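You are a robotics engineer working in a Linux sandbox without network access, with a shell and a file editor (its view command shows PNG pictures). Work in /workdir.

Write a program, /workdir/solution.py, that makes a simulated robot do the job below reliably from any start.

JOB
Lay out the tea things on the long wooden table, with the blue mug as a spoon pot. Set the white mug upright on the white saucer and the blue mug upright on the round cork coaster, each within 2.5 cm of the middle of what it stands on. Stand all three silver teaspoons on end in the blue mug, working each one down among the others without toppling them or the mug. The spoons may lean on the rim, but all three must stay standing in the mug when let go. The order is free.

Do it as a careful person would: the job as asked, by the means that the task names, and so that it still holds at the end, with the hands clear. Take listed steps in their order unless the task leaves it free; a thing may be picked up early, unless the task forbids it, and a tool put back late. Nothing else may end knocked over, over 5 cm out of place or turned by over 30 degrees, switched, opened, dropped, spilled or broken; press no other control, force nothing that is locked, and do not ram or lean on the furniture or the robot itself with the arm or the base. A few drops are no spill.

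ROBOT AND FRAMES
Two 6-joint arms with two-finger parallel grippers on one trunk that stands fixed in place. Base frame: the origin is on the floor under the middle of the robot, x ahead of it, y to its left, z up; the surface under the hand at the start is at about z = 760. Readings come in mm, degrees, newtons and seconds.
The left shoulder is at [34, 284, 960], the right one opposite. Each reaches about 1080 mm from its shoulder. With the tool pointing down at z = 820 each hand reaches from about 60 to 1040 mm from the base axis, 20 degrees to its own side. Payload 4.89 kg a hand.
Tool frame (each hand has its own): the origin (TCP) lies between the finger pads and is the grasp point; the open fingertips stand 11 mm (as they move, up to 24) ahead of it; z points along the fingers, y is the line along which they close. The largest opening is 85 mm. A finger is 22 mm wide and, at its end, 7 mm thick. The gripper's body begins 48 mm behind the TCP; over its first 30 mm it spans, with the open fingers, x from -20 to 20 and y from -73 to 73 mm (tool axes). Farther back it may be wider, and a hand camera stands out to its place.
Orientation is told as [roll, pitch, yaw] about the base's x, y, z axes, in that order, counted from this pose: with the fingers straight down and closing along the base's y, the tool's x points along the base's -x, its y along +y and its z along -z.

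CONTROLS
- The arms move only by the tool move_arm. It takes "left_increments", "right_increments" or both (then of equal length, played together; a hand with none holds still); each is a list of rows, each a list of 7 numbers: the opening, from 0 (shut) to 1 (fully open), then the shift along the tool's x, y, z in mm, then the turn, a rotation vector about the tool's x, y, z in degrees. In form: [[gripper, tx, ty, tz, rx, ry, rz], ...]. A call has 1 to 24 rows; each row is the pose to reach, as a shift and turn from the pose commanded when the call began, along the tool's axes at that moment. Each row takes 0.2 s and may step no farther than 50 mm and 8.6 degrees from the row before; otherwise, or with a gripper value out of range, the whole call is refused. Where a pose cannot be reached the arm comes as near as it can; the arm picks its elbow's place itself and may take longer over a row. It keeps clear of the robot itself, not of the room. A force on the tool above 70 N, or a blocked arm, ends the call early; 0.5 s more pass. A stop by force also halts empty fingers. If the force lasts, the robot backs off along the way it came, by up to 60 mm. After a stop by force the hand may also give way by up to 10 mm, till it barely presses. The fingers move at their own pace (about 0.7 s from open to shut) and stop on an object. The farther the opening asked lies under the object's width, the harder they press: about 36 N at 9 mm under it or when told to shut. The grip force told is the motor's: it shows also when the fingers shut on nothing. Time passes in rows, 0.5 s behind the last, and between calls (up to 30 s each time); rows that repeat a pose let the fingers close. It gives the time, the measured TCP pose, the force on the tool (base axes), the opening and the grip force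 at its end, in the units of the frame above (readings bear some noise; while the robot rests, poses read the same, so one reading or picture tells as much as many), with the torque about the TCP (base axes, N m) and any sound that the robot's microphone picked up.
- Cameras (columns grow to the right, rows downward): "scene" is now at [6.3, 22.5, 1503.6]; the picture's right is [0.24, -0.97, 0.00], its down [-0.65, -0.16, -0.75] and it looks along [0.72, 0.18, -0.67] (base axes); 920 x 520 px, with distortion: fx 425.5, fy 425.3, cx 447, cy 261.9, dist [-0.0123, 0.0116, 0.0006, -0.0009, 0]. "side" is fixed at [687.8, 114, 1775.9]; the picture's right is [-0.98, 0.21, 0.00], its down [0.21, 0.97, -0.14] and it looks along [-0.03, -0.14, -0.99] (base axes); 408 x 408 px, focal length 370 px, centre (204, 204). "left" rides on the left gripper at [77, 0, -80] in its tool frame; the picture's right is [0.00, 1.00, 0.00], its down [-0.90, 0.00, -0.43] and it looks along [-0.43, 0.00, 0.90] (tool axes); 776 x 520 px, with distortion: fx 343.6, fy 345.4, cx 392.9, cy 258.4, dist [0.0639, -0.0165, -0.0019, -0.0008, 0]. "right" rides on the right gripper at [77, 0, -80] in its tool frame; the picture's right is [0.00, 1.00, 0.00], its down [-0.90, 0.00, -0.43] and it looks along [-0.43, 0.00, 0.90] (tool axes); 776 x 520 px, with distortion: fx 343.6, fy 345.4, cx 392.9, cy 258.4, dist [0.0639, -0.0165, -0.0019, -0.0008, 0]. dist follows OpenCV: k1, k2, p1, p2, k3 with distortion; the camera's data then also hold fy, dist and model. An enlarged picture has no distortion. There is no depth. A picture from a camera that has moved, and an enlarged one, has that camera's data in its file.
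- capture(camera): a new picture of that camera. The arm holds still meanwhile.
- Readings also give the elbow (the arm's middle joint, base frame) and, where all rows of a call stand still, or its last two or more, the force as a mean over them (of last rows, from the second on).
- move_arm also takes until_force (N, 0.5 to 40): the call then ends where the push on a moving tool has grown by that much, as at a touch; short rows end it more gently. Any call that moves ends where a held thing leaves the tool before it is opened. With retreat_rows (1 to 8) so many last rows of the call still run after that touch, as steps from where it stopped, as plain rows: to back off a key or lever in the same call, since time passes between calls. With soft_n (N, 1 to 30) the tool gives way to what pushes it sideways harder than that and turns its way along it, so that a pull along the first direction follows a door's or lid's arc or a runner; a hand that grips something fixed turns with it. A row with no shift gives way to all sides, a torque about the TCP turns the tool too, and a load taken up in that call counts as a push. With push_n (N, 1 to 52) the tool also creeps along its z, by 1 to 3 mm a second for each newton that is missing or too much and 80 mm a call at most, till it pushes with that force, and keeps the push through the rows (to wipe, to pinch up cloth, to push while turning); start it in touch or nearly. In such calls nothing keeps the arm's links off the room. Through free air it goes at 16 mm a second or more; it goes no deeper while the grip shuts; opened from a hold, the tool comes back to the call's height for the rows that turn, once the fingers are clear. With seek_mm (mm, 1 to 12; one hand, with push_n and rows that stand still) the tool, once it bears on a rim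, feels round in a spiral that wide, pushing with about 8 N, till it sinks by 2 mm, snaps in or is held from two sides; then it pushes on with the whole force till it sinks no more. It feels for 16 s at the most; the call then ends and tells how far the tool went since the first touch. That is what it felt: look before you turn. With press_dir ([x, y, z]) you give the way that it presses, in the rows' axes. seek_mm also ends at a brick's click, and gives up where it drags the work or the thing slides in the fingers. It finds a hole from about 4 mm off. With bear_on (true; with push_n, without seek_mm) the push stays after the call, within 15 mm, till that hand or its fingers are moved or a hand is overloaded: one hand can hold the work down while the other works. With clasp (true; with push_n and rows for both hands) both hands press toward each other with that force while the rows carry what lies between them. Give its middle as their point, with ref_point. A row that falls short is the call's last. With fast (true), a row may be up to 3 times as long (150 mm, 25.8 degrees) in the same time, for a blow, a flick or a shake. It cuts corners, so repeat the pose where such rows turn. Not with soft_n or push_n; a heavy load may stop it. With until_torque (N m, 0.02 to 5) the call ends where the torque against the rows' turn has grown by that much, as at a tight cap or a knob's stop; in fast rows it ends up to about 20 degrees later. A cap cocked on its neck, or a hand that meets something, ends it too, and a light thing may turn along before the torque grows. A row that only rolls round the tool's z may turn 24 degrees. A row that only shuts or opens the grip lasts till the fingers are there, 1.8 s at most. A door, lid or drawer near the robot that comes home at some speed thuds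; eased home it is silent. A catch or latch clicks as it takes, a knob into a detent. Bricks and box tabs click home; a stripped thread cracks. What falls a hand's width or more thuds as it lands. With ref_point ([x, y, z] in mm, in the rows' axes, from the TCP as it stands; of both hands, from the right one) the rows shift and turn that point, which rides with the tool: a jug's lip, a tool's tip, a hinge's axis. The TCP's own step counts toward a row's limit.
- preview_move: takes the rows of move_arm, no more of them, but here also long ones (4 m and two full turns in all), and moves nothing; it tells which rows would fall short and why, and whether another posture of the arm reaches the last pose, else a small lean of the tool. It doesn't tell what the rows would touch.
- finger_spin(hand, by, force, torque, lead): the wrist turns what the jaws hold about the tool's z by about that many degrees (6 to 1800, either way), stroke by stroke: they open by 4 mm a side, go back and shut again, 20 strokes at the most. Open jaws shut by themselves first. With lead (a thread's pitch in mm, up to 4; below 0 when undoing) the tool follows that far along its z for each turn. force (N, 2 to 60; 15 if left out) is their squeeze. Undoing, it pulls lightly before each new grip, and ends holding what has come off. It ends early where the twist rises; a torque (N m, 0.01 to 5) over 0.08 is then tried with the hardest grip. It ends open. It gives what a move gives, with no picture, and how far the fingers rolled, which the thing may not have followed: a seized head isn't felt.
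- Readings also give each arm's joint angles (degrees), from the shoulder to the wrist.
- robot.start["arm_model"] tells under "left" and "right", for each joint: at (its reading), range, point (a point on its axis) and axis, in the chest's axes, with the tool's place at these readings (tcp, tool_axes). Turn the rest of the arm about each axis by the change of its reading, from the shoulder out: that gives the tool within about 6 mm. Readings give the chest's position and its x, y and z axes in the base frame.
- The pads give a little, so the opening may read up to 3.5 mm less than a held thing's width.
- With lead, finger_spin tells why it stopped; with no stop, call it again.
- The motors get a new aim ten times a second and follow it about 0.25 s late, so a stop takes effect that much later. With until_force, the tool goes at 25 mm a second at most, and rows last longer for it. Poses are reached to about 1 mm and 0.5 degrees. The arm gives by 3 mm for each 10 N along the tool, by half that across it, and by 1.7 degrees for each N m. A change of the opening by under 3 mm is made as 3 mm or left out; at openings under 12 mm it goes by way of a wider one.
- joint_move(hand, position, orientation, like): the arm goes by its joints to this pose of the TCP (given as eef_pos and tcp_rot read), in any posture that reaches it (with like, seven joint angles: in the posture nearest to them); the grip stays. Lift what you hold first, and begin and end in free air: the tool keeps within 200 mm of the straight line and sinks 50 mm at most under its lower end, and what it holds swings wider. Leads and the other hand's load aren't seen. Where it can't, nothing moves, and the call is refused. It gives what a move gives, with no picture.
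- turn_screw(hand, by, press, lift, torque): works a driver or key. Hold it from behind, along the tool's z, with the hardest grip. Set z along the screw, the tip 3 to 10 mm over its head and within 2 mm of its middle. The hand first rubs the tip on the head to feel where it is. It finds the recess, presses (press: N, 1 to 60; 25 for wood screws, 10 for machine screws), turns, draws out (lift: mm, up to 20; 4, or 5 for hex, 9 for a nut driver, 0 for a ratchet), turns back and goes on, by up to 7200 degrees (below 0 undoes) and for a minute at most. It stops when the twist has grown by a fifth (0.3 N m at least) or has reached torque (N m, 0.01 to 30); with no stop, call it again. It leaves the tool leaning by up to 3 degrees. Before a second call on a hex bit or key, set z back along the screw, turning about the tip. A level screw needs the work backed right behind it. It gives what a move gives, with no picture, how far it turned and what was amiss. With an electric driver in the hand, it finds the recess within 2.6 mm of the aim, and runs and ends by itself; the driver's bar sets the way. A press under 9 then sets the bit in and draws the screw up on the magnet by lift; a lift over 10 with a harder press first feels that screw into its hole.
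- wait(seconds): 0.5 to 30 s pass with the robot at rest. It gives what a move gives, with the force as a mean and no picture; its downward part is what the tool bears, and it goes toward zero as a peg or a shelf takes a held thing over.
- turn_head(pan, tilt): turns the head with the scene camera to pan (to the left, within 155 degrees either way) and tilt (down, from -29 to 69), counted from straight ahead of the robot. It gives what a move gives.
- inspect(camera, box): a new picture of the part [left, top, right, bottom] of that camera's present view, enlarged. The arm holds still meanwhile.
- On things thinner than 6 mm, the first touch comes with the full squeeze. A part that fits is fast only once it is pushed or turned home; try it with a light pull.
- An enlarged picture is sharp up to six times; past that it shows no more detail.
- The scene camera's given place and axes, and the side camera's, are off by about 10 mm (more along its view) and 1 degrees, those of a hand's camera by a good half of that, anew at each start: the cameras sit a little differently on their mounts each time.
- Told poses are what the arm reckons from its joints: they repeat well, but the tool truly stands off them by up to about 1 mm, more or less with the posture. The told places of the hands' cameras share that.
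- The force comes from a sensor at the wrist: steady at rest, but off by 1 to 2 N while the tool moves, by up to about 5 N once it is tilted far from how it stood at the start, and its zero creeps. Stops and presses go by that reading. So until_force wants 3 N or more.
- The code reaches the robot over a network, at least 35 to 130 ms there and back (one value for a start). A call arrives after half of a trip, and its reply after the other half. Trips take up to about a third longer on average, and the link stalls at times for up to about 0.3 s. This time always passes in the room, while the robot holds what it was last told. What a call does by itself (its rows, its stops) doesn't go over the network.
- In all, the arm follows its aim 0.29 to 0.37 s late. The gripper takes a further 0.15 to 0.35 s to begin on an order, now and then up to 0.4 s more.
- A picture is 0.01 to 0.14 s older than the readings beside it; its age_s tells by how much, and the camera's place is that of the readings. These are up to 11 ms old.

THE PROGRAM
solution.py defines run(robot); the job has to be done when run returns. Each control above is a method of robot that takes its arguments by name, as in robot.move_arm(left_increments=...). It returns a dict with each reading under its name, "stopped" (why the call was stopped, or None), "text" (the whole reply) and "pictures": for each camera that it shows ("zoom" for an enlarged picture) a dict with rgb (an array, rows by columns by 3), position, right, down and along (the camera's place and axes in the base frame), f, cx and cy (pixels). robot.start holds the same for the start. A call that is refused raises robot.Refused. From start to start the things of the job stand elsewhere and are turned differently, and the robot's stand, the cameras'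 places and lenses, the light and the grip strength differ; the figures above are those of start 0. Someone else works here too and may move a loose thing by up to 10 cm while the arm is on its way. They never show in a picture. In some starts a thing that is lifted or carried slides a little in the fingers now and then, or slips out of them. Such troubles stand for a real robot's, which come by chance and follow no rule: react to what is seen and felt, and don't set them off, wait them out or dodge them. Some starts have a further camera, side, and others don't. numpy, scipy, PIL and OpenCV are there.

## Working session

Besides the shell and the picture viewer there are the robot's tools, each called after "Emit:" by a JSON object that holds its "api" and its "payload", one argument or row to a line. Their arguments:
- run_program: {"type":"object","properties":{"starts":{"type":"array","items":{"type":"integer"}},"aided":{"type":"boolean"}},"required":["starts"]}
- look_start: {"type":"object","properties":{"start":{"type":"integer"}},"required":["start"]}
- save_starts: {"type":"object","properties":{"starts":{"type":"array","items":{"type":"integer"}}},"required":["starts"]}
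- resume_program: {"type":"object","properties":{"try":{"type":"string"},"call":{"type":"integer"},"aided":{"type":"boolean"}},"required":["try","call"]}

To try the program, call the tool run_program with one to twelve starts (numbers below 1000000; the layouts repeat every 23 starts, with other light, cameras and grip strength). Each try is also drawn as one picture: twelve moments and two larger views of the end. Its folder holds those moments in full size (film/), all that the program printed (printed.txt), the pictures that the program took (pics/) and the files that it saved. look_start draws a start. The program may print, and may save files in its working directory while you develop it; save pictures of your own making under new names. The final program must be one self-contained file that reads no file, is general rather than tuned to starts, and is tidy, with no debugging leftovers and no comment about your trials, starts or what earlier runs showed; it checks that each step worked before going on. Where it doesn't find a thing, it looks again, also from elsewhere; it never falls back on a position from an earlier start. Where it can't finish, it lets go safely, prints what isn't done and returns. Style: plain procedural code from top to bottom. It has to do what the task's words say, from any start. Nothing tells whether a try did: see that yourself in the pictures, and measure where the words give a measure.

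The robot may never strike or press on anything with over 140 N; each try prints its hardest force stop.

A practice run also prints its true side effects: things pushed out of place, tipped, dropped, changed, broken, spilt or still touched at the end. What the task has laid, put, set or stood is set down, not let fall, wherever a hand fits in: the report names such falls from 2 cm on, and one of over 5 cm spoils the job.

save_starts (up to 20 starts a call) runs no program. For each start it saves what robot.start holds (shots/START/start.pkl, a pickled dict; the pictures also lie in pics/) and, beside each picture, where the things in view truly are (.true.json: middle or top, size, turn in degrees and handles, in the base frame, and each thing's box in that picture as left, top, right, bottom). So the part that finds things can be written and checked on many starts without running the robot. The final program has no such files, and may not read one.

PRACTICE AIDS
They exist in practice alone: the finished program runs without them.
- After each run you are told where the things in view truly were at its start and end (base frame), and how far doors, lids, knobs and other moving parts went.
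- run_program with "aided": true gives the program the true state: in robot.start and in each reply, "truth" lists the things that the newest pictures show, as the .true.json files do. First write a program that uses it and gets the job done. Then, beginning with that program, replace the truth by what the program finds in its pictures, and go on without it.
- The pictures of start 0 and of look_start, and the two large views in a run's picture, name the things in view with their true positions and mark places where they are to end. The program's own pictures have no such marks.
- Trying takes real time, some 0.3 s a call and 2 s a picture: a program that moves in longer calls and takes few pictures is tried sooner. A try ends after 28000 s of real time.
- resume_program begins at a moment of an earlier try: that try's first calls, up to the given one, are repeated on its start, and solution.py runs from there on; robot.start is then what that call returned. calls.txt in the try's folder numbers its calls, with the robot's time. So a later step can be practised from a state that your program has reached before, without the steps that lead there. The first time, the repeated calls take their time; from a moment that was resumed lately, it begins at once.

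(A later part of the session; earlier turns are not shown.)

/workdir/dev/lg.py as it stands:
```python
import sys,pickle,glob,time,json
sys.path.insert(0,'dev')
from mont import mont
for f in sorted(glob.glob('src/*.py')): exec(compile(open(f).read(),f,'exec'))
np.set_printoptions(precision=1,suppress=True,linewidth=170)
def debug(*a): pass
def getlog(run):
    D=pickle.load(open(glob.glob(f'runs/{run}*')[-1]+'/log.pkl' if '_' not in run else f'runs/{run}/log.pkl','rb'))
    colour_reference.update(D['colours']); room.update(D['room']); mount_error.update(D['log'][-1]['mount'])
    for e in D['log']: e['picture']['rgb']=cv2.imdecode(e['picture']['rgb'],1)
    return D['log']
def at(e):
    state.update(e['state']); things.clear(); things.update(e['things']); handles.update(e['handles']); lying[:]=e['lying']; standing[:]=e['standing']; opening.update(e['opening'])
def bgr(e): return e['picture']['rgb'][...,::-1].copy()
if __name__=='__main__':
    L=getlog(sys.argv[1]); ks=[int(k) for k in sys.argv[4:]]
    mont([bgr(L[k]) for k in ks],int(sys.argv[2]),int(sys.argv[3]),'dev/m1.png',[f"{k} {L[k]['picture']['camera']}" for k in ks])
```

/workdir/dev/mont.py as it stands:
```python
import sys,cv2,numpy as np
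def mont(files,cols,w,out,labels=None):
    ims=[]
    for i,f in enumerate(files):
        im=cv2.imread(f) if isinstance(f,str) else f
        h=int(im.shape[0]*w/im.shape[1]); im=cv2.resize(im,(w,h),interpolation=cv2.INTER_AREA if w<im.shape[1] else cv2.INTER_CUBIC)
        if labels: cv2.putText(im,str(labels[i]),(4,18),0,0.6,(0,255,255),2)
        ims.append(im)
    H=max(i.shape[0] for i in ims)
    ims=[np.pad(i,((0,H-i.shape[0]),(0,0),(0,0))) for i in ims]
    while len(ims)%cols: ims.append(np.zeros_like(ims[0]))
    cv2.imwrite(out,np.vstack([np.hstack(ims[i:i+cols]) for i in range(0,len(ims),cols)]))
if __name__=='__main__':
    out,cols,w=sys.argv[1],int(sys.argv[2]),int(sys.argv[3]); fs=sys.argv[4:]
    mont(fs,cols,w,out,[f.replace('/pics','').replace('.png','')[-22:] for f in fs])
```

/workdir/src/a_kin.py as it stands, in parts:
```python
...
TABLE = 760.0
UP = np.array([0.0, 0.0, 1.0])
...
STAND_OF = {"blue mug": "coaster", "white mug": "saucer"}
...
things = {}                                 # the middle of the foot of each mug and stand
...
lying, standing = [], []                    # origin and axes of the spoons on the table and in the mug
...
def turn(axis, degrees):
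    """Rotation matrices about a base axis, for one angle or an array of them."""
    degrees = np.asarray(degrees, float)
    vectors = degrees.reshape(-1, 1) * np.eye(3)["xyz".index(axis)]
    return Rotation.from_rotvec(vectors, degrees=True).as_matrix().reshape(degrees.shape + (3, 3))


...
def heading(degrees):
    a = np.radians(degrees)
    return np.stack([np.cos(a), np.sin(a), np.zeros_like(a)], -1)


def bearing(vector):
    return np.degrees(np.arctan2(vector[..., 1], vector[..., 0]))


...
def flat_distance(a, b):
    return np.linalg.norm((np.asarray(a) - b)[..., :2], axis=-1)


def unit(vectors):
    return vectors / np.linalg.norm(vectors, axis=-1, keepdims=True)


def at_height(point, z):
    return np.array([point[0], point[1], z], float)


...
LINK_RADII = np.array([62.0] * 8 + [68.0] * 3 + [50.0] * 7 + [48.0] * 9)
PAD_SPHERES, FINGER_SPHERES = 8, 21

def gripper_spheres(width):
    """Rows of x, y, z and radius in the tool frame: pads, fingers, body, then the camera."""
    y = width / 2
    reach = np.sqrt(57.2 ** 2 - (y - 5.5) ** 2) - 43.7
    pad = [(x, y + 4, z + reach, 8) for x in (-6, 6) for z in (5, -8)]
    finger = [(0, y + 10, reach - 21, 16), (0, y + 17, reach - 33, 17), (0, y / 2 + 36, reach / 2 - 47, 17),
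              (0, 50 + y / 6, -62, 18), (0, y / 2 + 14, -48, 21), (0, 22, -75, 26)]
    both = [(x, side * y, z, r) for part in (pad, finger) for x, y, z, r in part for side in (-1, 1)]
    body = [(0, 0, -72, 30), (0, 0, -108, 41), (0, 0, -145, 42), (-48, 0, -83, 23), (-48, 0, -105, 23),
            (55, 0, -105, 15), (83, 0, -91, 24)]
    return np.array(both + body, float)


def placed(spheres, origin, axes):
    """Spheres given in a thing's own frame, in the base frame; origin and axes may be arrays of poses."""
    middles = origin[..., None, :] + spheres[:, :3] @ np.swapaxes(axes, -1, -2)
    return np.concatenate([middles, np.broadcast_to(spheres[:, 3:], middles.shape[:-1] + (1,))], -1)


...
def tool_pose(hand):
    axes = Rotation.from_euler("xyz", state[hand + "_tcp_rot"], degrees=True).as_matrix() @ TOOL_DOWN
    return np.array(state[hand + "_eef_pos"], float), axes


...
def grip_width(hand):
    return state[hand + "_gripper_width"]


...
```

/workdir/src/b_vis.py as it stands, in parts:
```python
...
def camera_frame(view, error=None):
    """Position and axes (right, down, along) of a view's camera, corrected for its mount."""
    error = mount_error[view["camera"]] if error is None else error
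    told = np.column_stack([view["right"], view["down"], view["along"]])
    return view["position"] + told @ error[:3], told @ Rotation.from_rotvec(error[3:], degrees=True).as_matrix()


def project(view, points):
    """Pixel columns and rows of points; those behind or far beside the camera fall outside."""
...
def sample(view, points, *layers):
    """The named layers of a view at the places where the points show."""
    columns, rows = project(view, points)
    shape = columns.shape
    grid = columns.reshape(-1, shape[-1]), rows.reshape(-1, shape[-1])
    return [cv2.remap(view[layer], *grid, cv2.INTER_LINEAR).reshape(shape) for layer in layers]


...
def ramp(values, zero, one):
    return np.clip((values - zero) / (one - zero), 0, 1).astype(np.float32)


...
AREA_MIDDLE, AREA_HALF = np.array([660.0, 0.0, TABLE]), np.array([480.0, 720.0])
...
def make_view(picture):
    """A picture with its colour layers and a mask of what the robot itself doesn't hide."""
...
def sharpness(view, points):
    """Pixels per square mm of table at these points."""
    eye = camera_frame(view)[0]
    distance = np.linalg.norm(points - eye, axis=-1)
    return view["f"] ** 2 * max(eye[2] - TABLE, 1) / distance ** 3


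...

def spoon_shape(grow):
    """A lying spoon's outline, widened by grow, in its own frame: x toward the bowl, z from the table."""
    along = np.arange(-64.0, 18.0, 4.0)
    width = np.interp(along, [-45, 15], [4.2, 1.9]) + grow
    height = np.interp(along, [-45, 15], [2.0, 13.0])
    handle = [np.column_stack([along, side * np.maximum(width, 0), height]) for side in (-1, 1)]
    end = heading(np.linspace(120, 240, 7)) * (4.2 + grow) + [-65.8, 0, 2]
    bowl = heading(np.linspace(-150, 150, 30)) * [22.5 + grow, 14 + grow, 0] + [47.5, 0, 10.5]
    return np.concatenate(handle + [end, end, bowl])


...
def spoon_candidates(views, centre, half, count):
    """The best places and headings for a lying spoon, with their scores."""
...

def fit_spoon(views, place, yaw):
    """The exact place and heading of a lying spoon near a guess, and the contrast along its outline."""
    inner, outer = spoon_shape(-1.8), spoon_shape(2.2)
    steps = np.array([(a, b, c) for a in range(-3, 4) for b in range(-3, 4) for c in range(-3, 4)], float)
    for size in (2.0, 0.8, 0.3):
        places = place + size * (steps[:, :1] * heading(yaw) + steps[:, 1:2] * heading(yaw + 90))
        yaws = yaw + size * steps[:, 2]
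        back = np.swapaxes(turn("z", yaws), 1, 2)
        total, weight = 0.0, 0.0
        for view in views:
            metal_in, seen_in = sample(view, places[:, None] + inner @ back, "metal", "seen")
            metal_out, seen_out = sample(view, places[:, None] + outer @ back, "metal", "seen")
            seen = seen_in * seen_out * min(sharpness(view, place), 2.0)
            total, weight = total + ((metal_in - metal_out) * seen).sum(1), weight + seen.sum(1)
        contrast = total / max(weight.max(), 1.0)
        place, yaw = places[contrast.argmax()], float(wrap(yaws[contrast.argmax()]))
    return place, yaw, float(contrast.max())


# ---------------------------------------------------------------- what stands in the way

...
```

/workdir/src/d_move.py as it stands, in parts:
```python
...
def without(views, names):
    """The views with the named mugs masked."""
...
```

```bash
cd /workdir
cat > dev/t10.py <<'E'
__name__='x'
exec(open('dev/lg.py').read())
def desc(c,d,mug):
    tip=c-70*d; top=c+70*d; rim=c+d*(mug[2]+95-c[2])/d[2]
    return f"az{bearing(rim-mug):5.0f} r{flat_distance(rim,mug):3.0f} lean{np.degrees(np.arccos(d[2])):3.0f} tip{(tip-mug).round()}"
for r in sys.argv[1:]:
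    L=getlog(r); n=0; print(r)
    for k,e in enumerate(L):
        at(e)
        if len(standing)>n and e['picture']['camera']=='scene':
            n=len(standing); mug=things['blue mug']
            print('  p',k,'pred',desc(standing[-1][0]+standing[-1][1]@[0,0,7],-standing[-1][1][:,0],mug))
            for t in e['truth']:
                if t['name']=='teaspoon' and t['centre'][2]>800:
                    c=np.array(t['centre']); d=unit(np.array(t['handles'][0])-c)
                    print('       true',desc(c,d,mug),t['yaw'],t['tilt'],t['foot_top_z'])
E
python dev/t10.py 007_start0 008_start{2,5,6,7,8}
```

```text
007_start0
  p 53 pred az  -26 r 29 lean 13 tip[ 8. -4.  7.]
       true az  -25 r 33 lean 19 tip[ 2. -0.  7.] 151.0 73 [770.0, 908.0]
  p 62 pred az   38 r 30 lean 19 tip[-5. 10.  7.]
       true az  -26 r 32 lean 19 tip[ 1. -0.  7.] 151.0 73 [770.0, 908.0]
       true az   11 r 31 lean 25 tip[-9. 16.  6.] 167.0 66 [769.0, 904.0]
  p 70 pred az -118 r 29 lean 12 tip[-13.  -7.   7.]
       true az  -81 r 32 lean 20 tip[-15.  -7.   6.] 131.0 73 [768.0, 909.0]
       true az  -25 r 33 lean 19 tip[2. 0. 7.] 150.0 73 [770.0, 908.0]
       true az   11 r 32 lean 25 tip[-8. 16.  6.] 167.0 66 [769.0, 904.0]
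008_start2
  p 52 pred az  -40 r 29 lean 13 tip[ 7. -5.  7.]
       true az  -40 r 34 lean 17 tip[ 6. -2.  6.] 138.0 72 [770.0, 908.0]
  p 61 pred az -106 r 30 lean 20 tip[-11.   3.   7.]
       true az  -40 r 33 lean 17 tip[ 6. -2.  6.] 138.0 72 [770.0, 908.0]
       true az  -74 r 31 lean 25 tip[-12.   6.   7.] 120.0 66 [768.0, 903.0]
  p 70 pred az   22 r 30 lean 14 tip[ 5. 13.  7.]
       true az  -19 r 31 lean 32 tip[-12.  26.   7.] 139.0 59 [768.0, 896.0]
       true az  -39 r 33 lean 17 tip[ 6. -2.  6.] 138.0 72 [770.0, 907.0]
       true az  -59 r 31 lean 27 tip[-15.   5.   6.] 135.0 69 [766.0, 904.0]
008_start5
  p 36 pred az  -26 r 29 lean 13 tip[ 9. -3.  7.]
       true az  -27 r 33 lean 16 tip[ 9. -0.  7.] 146.0 75 [770.0, 909.0]
  p 61 pred az  -95 r 30 lean 19 tip[-11.  -0.   6.]
       true az  -25 r 33 lean 16 tip[10.  1.  7.] 146.0 75 [770.0, 909.0]
       true az  -93 r 35 lean 28 tip[-12.  11.   8.] 102.0 107 [768.0, 905.0]
  p 70 pred az -158 r 30 lean 24 tip[-3. 19.  7.]
       true az -107 r 31 lean 35 tip[-4. 31.  7.] 82.0 59 [766.0, 896.0]
       true az  -27 r 33 lean 18 tip[ 5. -1.  7.] 145.0 75 [770.0, 909.0]
       true az  -95 r 37 lean 28 tip[-13.   9.   9.] 105.0 112 [769.0, 905.0]
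008_start6
  p 54 pred az  -28 r 29 lean 13 tip[ 9. -3.  7.]
       true az  -27 r 33 lean 16 tip[ 6. -6.  7.] 150.0 75 [770.0, 909.0]
  p 63 pred az  -98 r 30 lean 18 tip[-11.  -1.   7.]
       true az  -28 r 33 lean 16 tip[ 6. -6.  7.] 150.0 75 [770.0, 909.0]
       true az  -75 r 32 lean 24 tip[-11.   4.   6.] 120.0 68 [768.0, 905.0]
  p 71 pred az -158 r 30 lean 22 tip[-5. 17.  7.]
       true az -146 r 32 lean 22 tip[-17.  16.   7.] 74.0 79 [767.0, 909.0]
       true az  -27 r 33 lean 16 tip[ 6. -6.  7.] 150.0 75 [770.0, 909.0]
       true az  -74 r 32 lean 24 tip[-11.   4.   6.] 120.0 68 [768.0, 905.0]
008_start7
  p 53 pred az  -62 r 29 lean 12 tip[ 8. -8.  7.]
       true az  -66 r 32 lean 15 tip[ 8. -6.  6.] 99.0 76 [770.0, 910.0]
  p 61 pred az -129 r 30 lean 18 tip[-10.   5.   7.]
       true az  -67 r 33 lean 18 tip[ 8. -3.  7.] 99.0 76 [770.0, 910.0]
       true az -108 r 31 lean 24 tip[-9. 10.  6.] 89.0 67 [768.0, 905.0]
  p 69 pred az    4 r 29 lean 15 tip[ 8. 12.  6.]
       true az    1 r 31 lean 18 tip[ 3. 10.  7.] 156.0 73 [770.0, 909.0]
       true az  -67 r 33 lean 19 tip[ 8. -1.  8.] 99.0 76 [770.0, 910.0]
       true az  -88 r 29 lean 25 tip[-14.  10.   7.] 107.0 74 [767.0, 906.0]
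008_start8
  p 52 pred az   78 r 29 lean 12 tip[ 2. 10.  7.]
       true az   80 r 35 lean 19 tip[-3.  5.  8.] -108.0 75 [770.0, 909.0]
  p 60 pred az   16 r 31 lean 15 tip[12. -5.  7.]
       true az   74 r 32 lean 24 tip[14. -8.  7.] -85.0 69 [768.0, 906.0]
       true az   93 r 34 lean 18 tip[-2.  6.  6.] -89.0 74 [770.0, 909.0]
  p 67 pred az -128 r 30 lean 12 tip[-11.  -7.   7.]
       true az   74 r 32 lean 24 tip[14. -8.  7.] -86.0 69 [768.0, 906.0]
       true az  162 r 33 lean 17 tip[-12.  -9.   6.] -42.0 73 [769.0, 909.0]
       true az   93 r 35 lean 18 tip[-2.  6.  6.] -89.0 74 [770.0, 909.0]
```

```bash
cd /workdir && rm -f dev/m1.png && python dev/lg.py 008_start2 3 620 67 68 69 70 71 72
```

```text
(no output)
```

View /workdir/dev/m1.png

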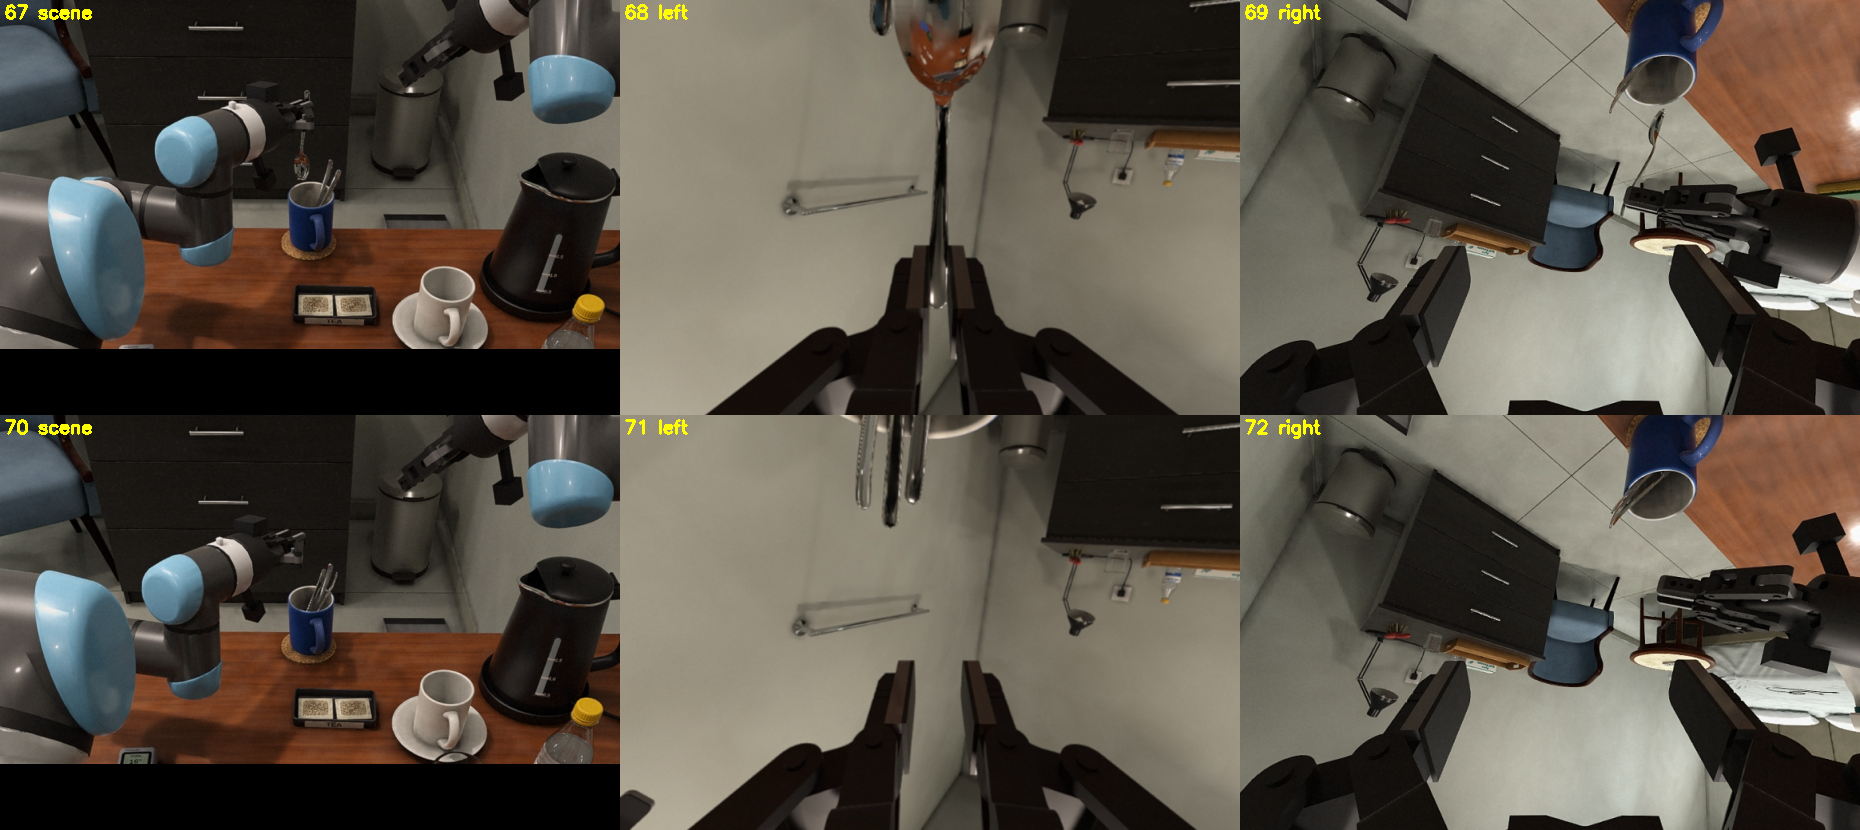

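```bash
cd /workdir && cat > dev/t11.py <<'E'
__name__='x'
exec(open('dev/lg.py').read())
def slim_layer(view, point):
    scale = view["f"] / np.linalg.norm(camera_frame(view)[0] - point)
    level = cv2.GaussianBlur(np.sqrt(view["rgb"] * np.float32(255)), (0, 0), max(0.6, 0.3 * scale))
    ground = cv2.medianBlur(level.astype(np.uint8), min(2 * int(22 * scale) + 1, 201))
    d = np.linalg.norm(level - ground, axis=-1)
    k=max(int(2.0*scale),1)
    return cv2.morphologyEx(ramp(d, 14, 40), cv2.MORPH_CLOSE, np.ones((k,k)))
out=[]
for r,ks in (('008_start2',(70,71,72)),('008_start7',(69,70,71)),('008_start8',(67,68,69))):
    L=getlog(r)
    for k in ks:
        e=L[k]; at(e); v=e['picture']; c=things['blue mug']+110*UP
        s=slim_layer(v,c); u,w=np.ravel(project(v,c[None])); h=int(75*v['f']/np.linalg.norm(camera_frame(v)[0]-c)); 
        M=np.float32([[150/h,0,150-u*150/h],[0,150/h,150-w*150/h]])
        out+=[cv2.warpAffine(bgr(e),M,(300,300)),cv2.cvtColor((cv2.warpAffine(s,M,(300,300))*255).astype(np.uint8),8)]
mont(out,6,300,'dev/m1.png',['']*len(out))
E
rm -f dev/m1.png; python dev/t11.py
```

```text
(no output)
```

View /workdir/dev/m1.png

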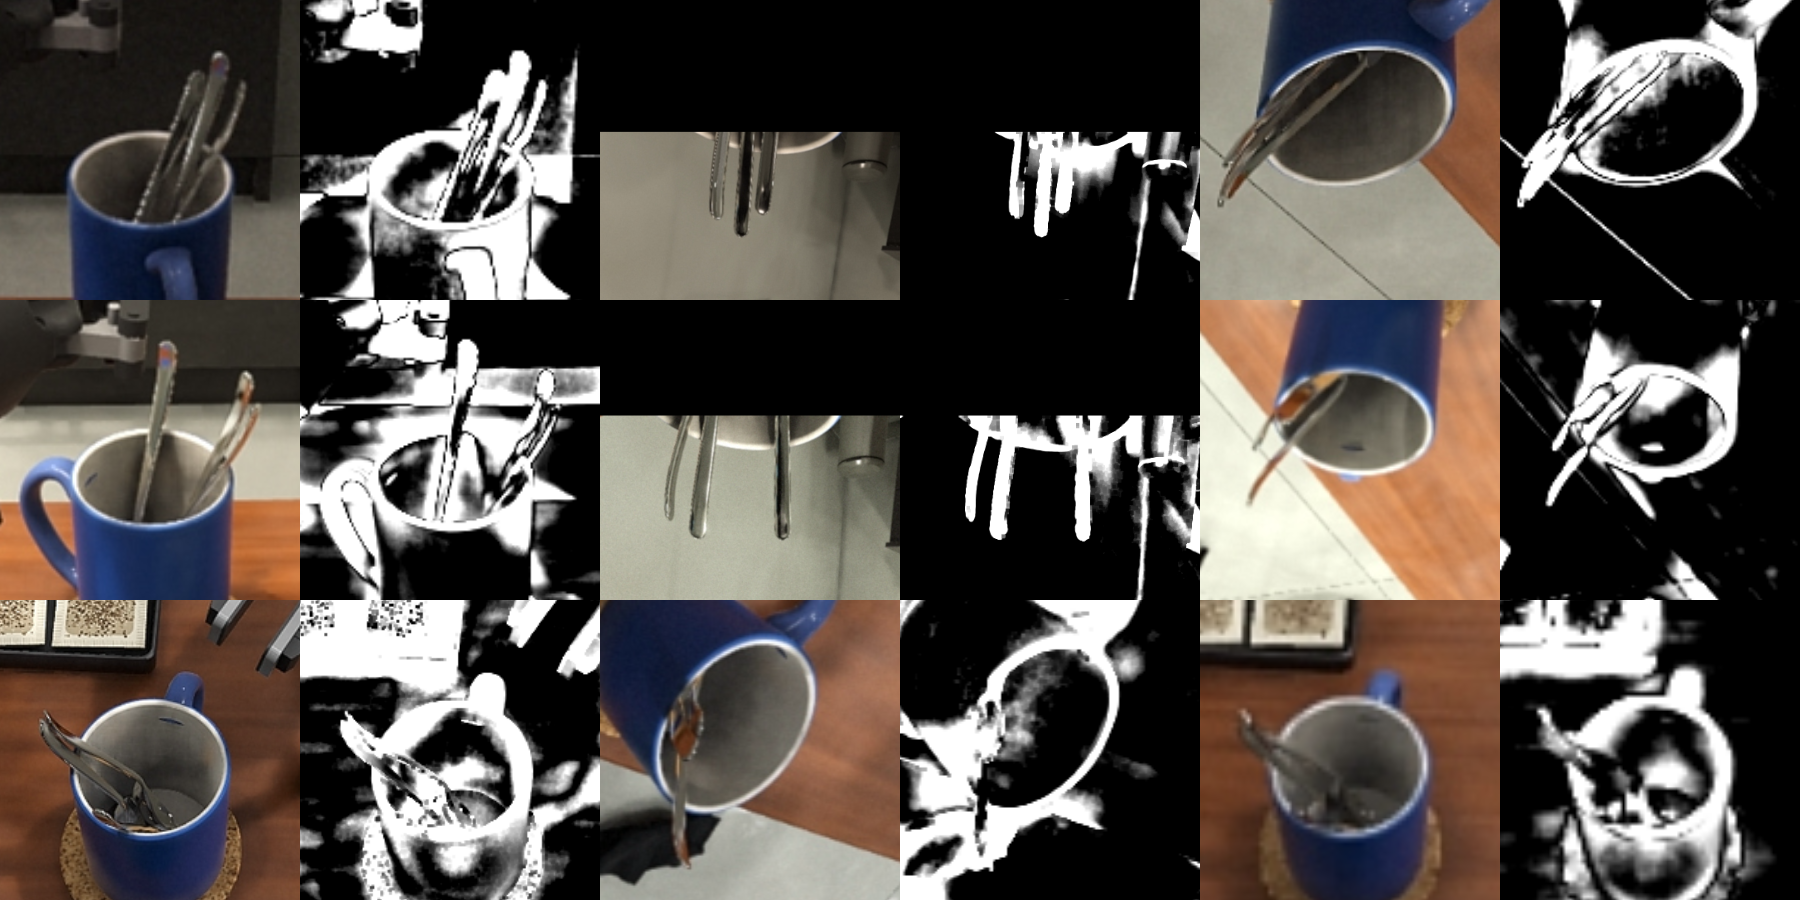

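```bash
cd /workdir && cat > dev/t12.py <<'E'
__name__='x'
exec(open('dev/lg.py').read())
out=[]
for r,k in (('008_start2',69),('008_start7',68),('008_start6',62)):
    L=getlog(r); e=L[k]; at(e); v=e['picture']; p,A=tool_pose('left'); c=p-30*A[:,2]
    print(v['camera'],(camera_frame(v)[0]-p)@A)
    u,w=np.ravel(project(v,c[None])); d=np.linalg.norm(camera_frame(v)[0]-c); h=75*v['f']/d; z=300/h
    M=np.float32([[z,0,300-u*z],[0,z,300-w*z]]); im=cv2.warpAffine(bgr(e),M,(600,600),flags=cv2.INTER_CUBIC); im=(255*(im/255.)**0.55).astype(np.uint8)
    for s in placed(gripper_spheres(grip_width('left')),p,A)[:22]:
        a,b=np.ravel(project(v,s[None,:3])); cv2.circle(im,(int(300+(a-u)*z),int(300+(b-w)*z)),int(s[3]*z*v['f']/np.linalg.norm(camera_frame(v)[0]-s[:3])),(0,255,0),1)
    out.append(im)
mont(out,3,600,'dev/m1.png',['']*len(out))
E
rm -f dev/m1.png; python dev/t12.py
```

```text
right [ -84.2 -312.1  -44.2]
right [ -89.5 -312.4  -50.4]
right [-147.9 -230.4  -20. ]
```

View /workdir/dev/m1.png

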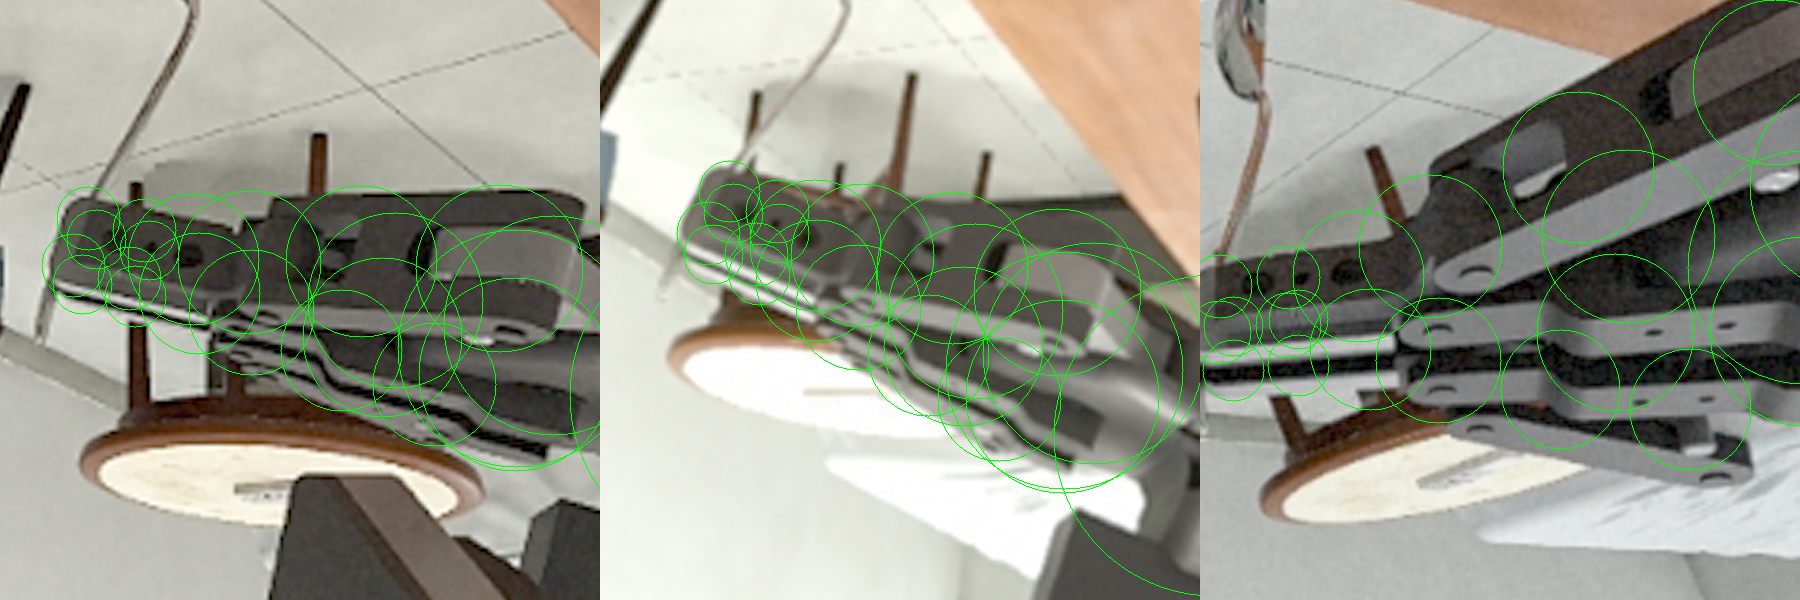

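```bash
cd /workdir && cp -r src dev/src_v1 && python - <<'E'
import re
def sub(path, old, new, count=1):
    s=open(path).read(); assert s.count(old)>=1, (path, old); open(path,'w').write(s.replace(old,new,count))
A='src/a_kin.py'
sub(A,'PAD_SPHERES, FINGER_SPHERES = 8, 21','PAD_SPHERES, FINGER_SPHERES = 16, 41')
sub(A,'''    pad = [(x, y + 4, z + reach, 8) for x in (-6, 6) for z in (5, -8)]
''','''    pad = [(x, y + 3.5, z + reach, 5) for x in (-7, 7) for z in (7, 0, -7, -14)]
    link = [(x, y + 4 + t * (9 - y), (1 - t) * (reach - 31) - 76 * t, 7.5) for x in (-13, 13) for t in (0, 0.17, 0.34)]
''')
sub(A,'for part in (pad, finger)','for part in (pad, link, finger)')
B='src/b_vis.py'
sub(B,'''def spoon_shape(grow):
    """A lying spoon's outline, widened by grow, in its own frame: x toward the bowl, z from the table."""
''','''def resting(place, yaw, face_down):
    """Origin and axes of a spoon on the table. Its x points to the bowl, its z out of the bowl's hollow."""
    if face_down:
        return at_height(place, TABLE + 15.1), turn("z", yaw) @ turn("y", 4.2) @ turn("x", 180)
    return at_height(place, TABLE), turn("z", yaw)


def spoon_shape(grow):
    """A spoon's outline in its own frame, widened by grow."""
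''')
s=open(B).read()
a=s.index('def fit_spoon'); b=s.index('# ---------------------------------------------------------------- what stands in the way')
s=s[:a]+'''def fit_spoon(views, place, yaw, face_down):
    """The exact pose of a lying spoon near a guess, and the contrast along its outline."""
    origin, frame = resting(np.zeros(3), 0, face_down)
    inner, outer = (origin - TABLE * UP + spoon_shape(grow) @ frame.T for grow in (-1.8, 2.2))
    steps = np.array([(a, b, c) for a in range(-3, 4) for b in range(-3, 4) for c in range(-3, 4)], float)
    place = at_height(place, TABLE)
    for size in (2.0, 0.8, 0.3):
        places = place + size * (steps[:, :1] * heading(yaw) + steps[:, 1:2] * heading(yaw + 90))
        yaws = yaw + size * steps[:, 2]
        back = np.swapaxes(turn("z", yaws), 1, 2)
        total, weight = 0.0, 0.0
        for view in views:
            metal_in, seen_in = sample(view, places[:, None] + inner @ back, "metal", "seen")
            metal_out, seen_out = sample(view, places[:, None] + outer @ back, "metal", "seen")
            seen = seen_in * seen_out * min(sharpness(view, place), 2.0)
            total, weight = total + ((metal_in - metal_out) * seen).sum(1), weight + seen.sum(1)
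        contrast = total / max(weight.max(), 1.0)
        place, yaw = places[contrast.argmax()], yaws[contrast.argmax()]
    return resting(place, yaw, face_down), float(contrast.max())


'''+s[b:]
open(B,'w').write(s)
E
cat > dev/t13.py <<'E'
__name__='x'
exec(open('dev/lg.py').read())
for r in sys.argv[1:]:
    L=getlog(r)
    for ks in (range(14),range(len(L)-14,len(L))):
        V=[make_view(L[k]['picture']) for k in ks]; at(L[-1] if ks[0] else L[14])
        T={tuple(t['centre']):t for k in ks for t in L[k]['truth'] if t['name']=='teaspoon'}
        print(r,[(c,t['yaw'],t['tilt']) for c,t in T.items() if c[2]<800])
        V=without(V,list(STAND_OF))
        for place,yaw,score in spoon_candidates(V,AREA_MIDDLE,AREA_HALF-[40,140],4):
            f=[fit_spoon(V,place,yaw,d) for d in (0,1)]
            print(f'   {score:.2f}',*[f"{s[0][:2]} {bearing(s[1][:,0]):.1f} c{c:.2f} |" for s,c in f])
E
python dev/t13.py 008_start1 008_start3 008_start7
```

```text
008_start1 [((881.0, 101.0, 767.0), -6.0, 0), ((662.0, -1.0, 767.0), -81.0, 0), ((741.0, 239.0, 767.0), -92.0, 0)]
   0.75 [662.4  -1.6] -81.2 c0.64 | [663.   -3.3] -81.7 c0.33 |
   0.74 [881.9 100. ] -6.0 c0.59 | [888.5  99.7] -4.0 c0.30 |
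   0.60 [742.3 239.2] -92.3 c0.50 | [742.  239.5] -91.2 c0.23 |
   0.27 [ 782.1 -103.4] 92.6 c0.16 | [781.7 -99.2] 88.8 c0.19 |
008_start1 [((870.0, 58.0, 768.0), -177.0, 176)]
   0.73 [870.3  58. ] -177.5 c0.29 | [868.4  57.7] -177.7 c0.50 |
   0.28 [ 678.1 -237.5] 36.8 c0.13 | [ 681.4 -235. ] 34.7 c0.17 |
   0.27 [ 705.7 -223.2] -179.0 c0.10 | [ 705.4 -228.3] 166.5 c0.15 |
   0.27 [ 662.8 -272.1] 94.4 c0.14 | [ 663.5 -269.1] 97.1 c0.15 |
008_start3 [((890.0, 272.0, 767.0), -90.0, 0), ((656.0, 167.0, 767.0), 15.0, 0), ((782.0, 294.0, 767.0), -177.0, 0)]
   0.75 [889.6 271.3] -90.0 c0.63 | [890.2 270.3] -84.5 c0.31 |
   0.74 [655.9 166.3] 15.2 c0.58 | [654.4 165.9] 14.0 c0.32 |
   0.67 [781.9 293.4] -176.8 c0.57 | [780.5 293.2] -177.7 c0.26 |
   0.27 [333.2 430.1] -103.4 c0.13 | [329.9 430.6] -104.5 c0.15 |
008_start3 [((795.0, 244.0, 768.0), -148.0, 176)]
   0.66 [794.8 244.9] -151.5 c0.30 | [792.5 242.6] -148.6 c0.46 |
   0.28 [ 721.7 -198.6] 38.3 c0.13 | [ 723.3 -195.3] 32.5 c0.21 |
   0.28 [ 703.5 -127.9] 1.3 c0.09 | [ 707.3 -121. ] 1.0 c0.16 |
   0.27 [ 702.1 -202.1] 6.0 c0.15 | [ 709.2 -201.6] 9.3 c0.23 |
008_start7 [((868.0, 172.0, 767.0), 49.0, 0), ((683.0, 107.0, 767.0), 23.0, 0), ((721.0, 298.0, 767.0), -59.0, 0)]
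   0.64 [866.5 173.6] 50.3 c0.45 | [868.7 175.5] 46.0 c0.31 |
   0.61 [682.  106.3] 24.5 c0.44 | [687.5 108.3] 20.9 c0.28 |
   0.60 [716.8 299.9] -58.8 c0.41 | [720.4 296.9] -55.5 c0.23 |
   0.27 [320.8 375.4] -96.2 c0.14 | [323.2 364.5] -86.9 c0.12 |
008_start7 []
   0.27 [ 673.6 -195.9] 50.4 c0.15 | [ 674.6 -195.6] 54.7 c0.19 |
   0.27 [ 701.1 -176.3] -168.8 c0.10 | [ 698.8 -179.7] -179.5 c0.15 |
   0.26 [321.  376.5] -96.8 c0.14 | [323.  364.7] -87.2 c0.11 |
   0.26 [ 707.8 -256.3] -175.6 c0.15 | [ 702.6 -254.4] -174.7 c0.21 |
```

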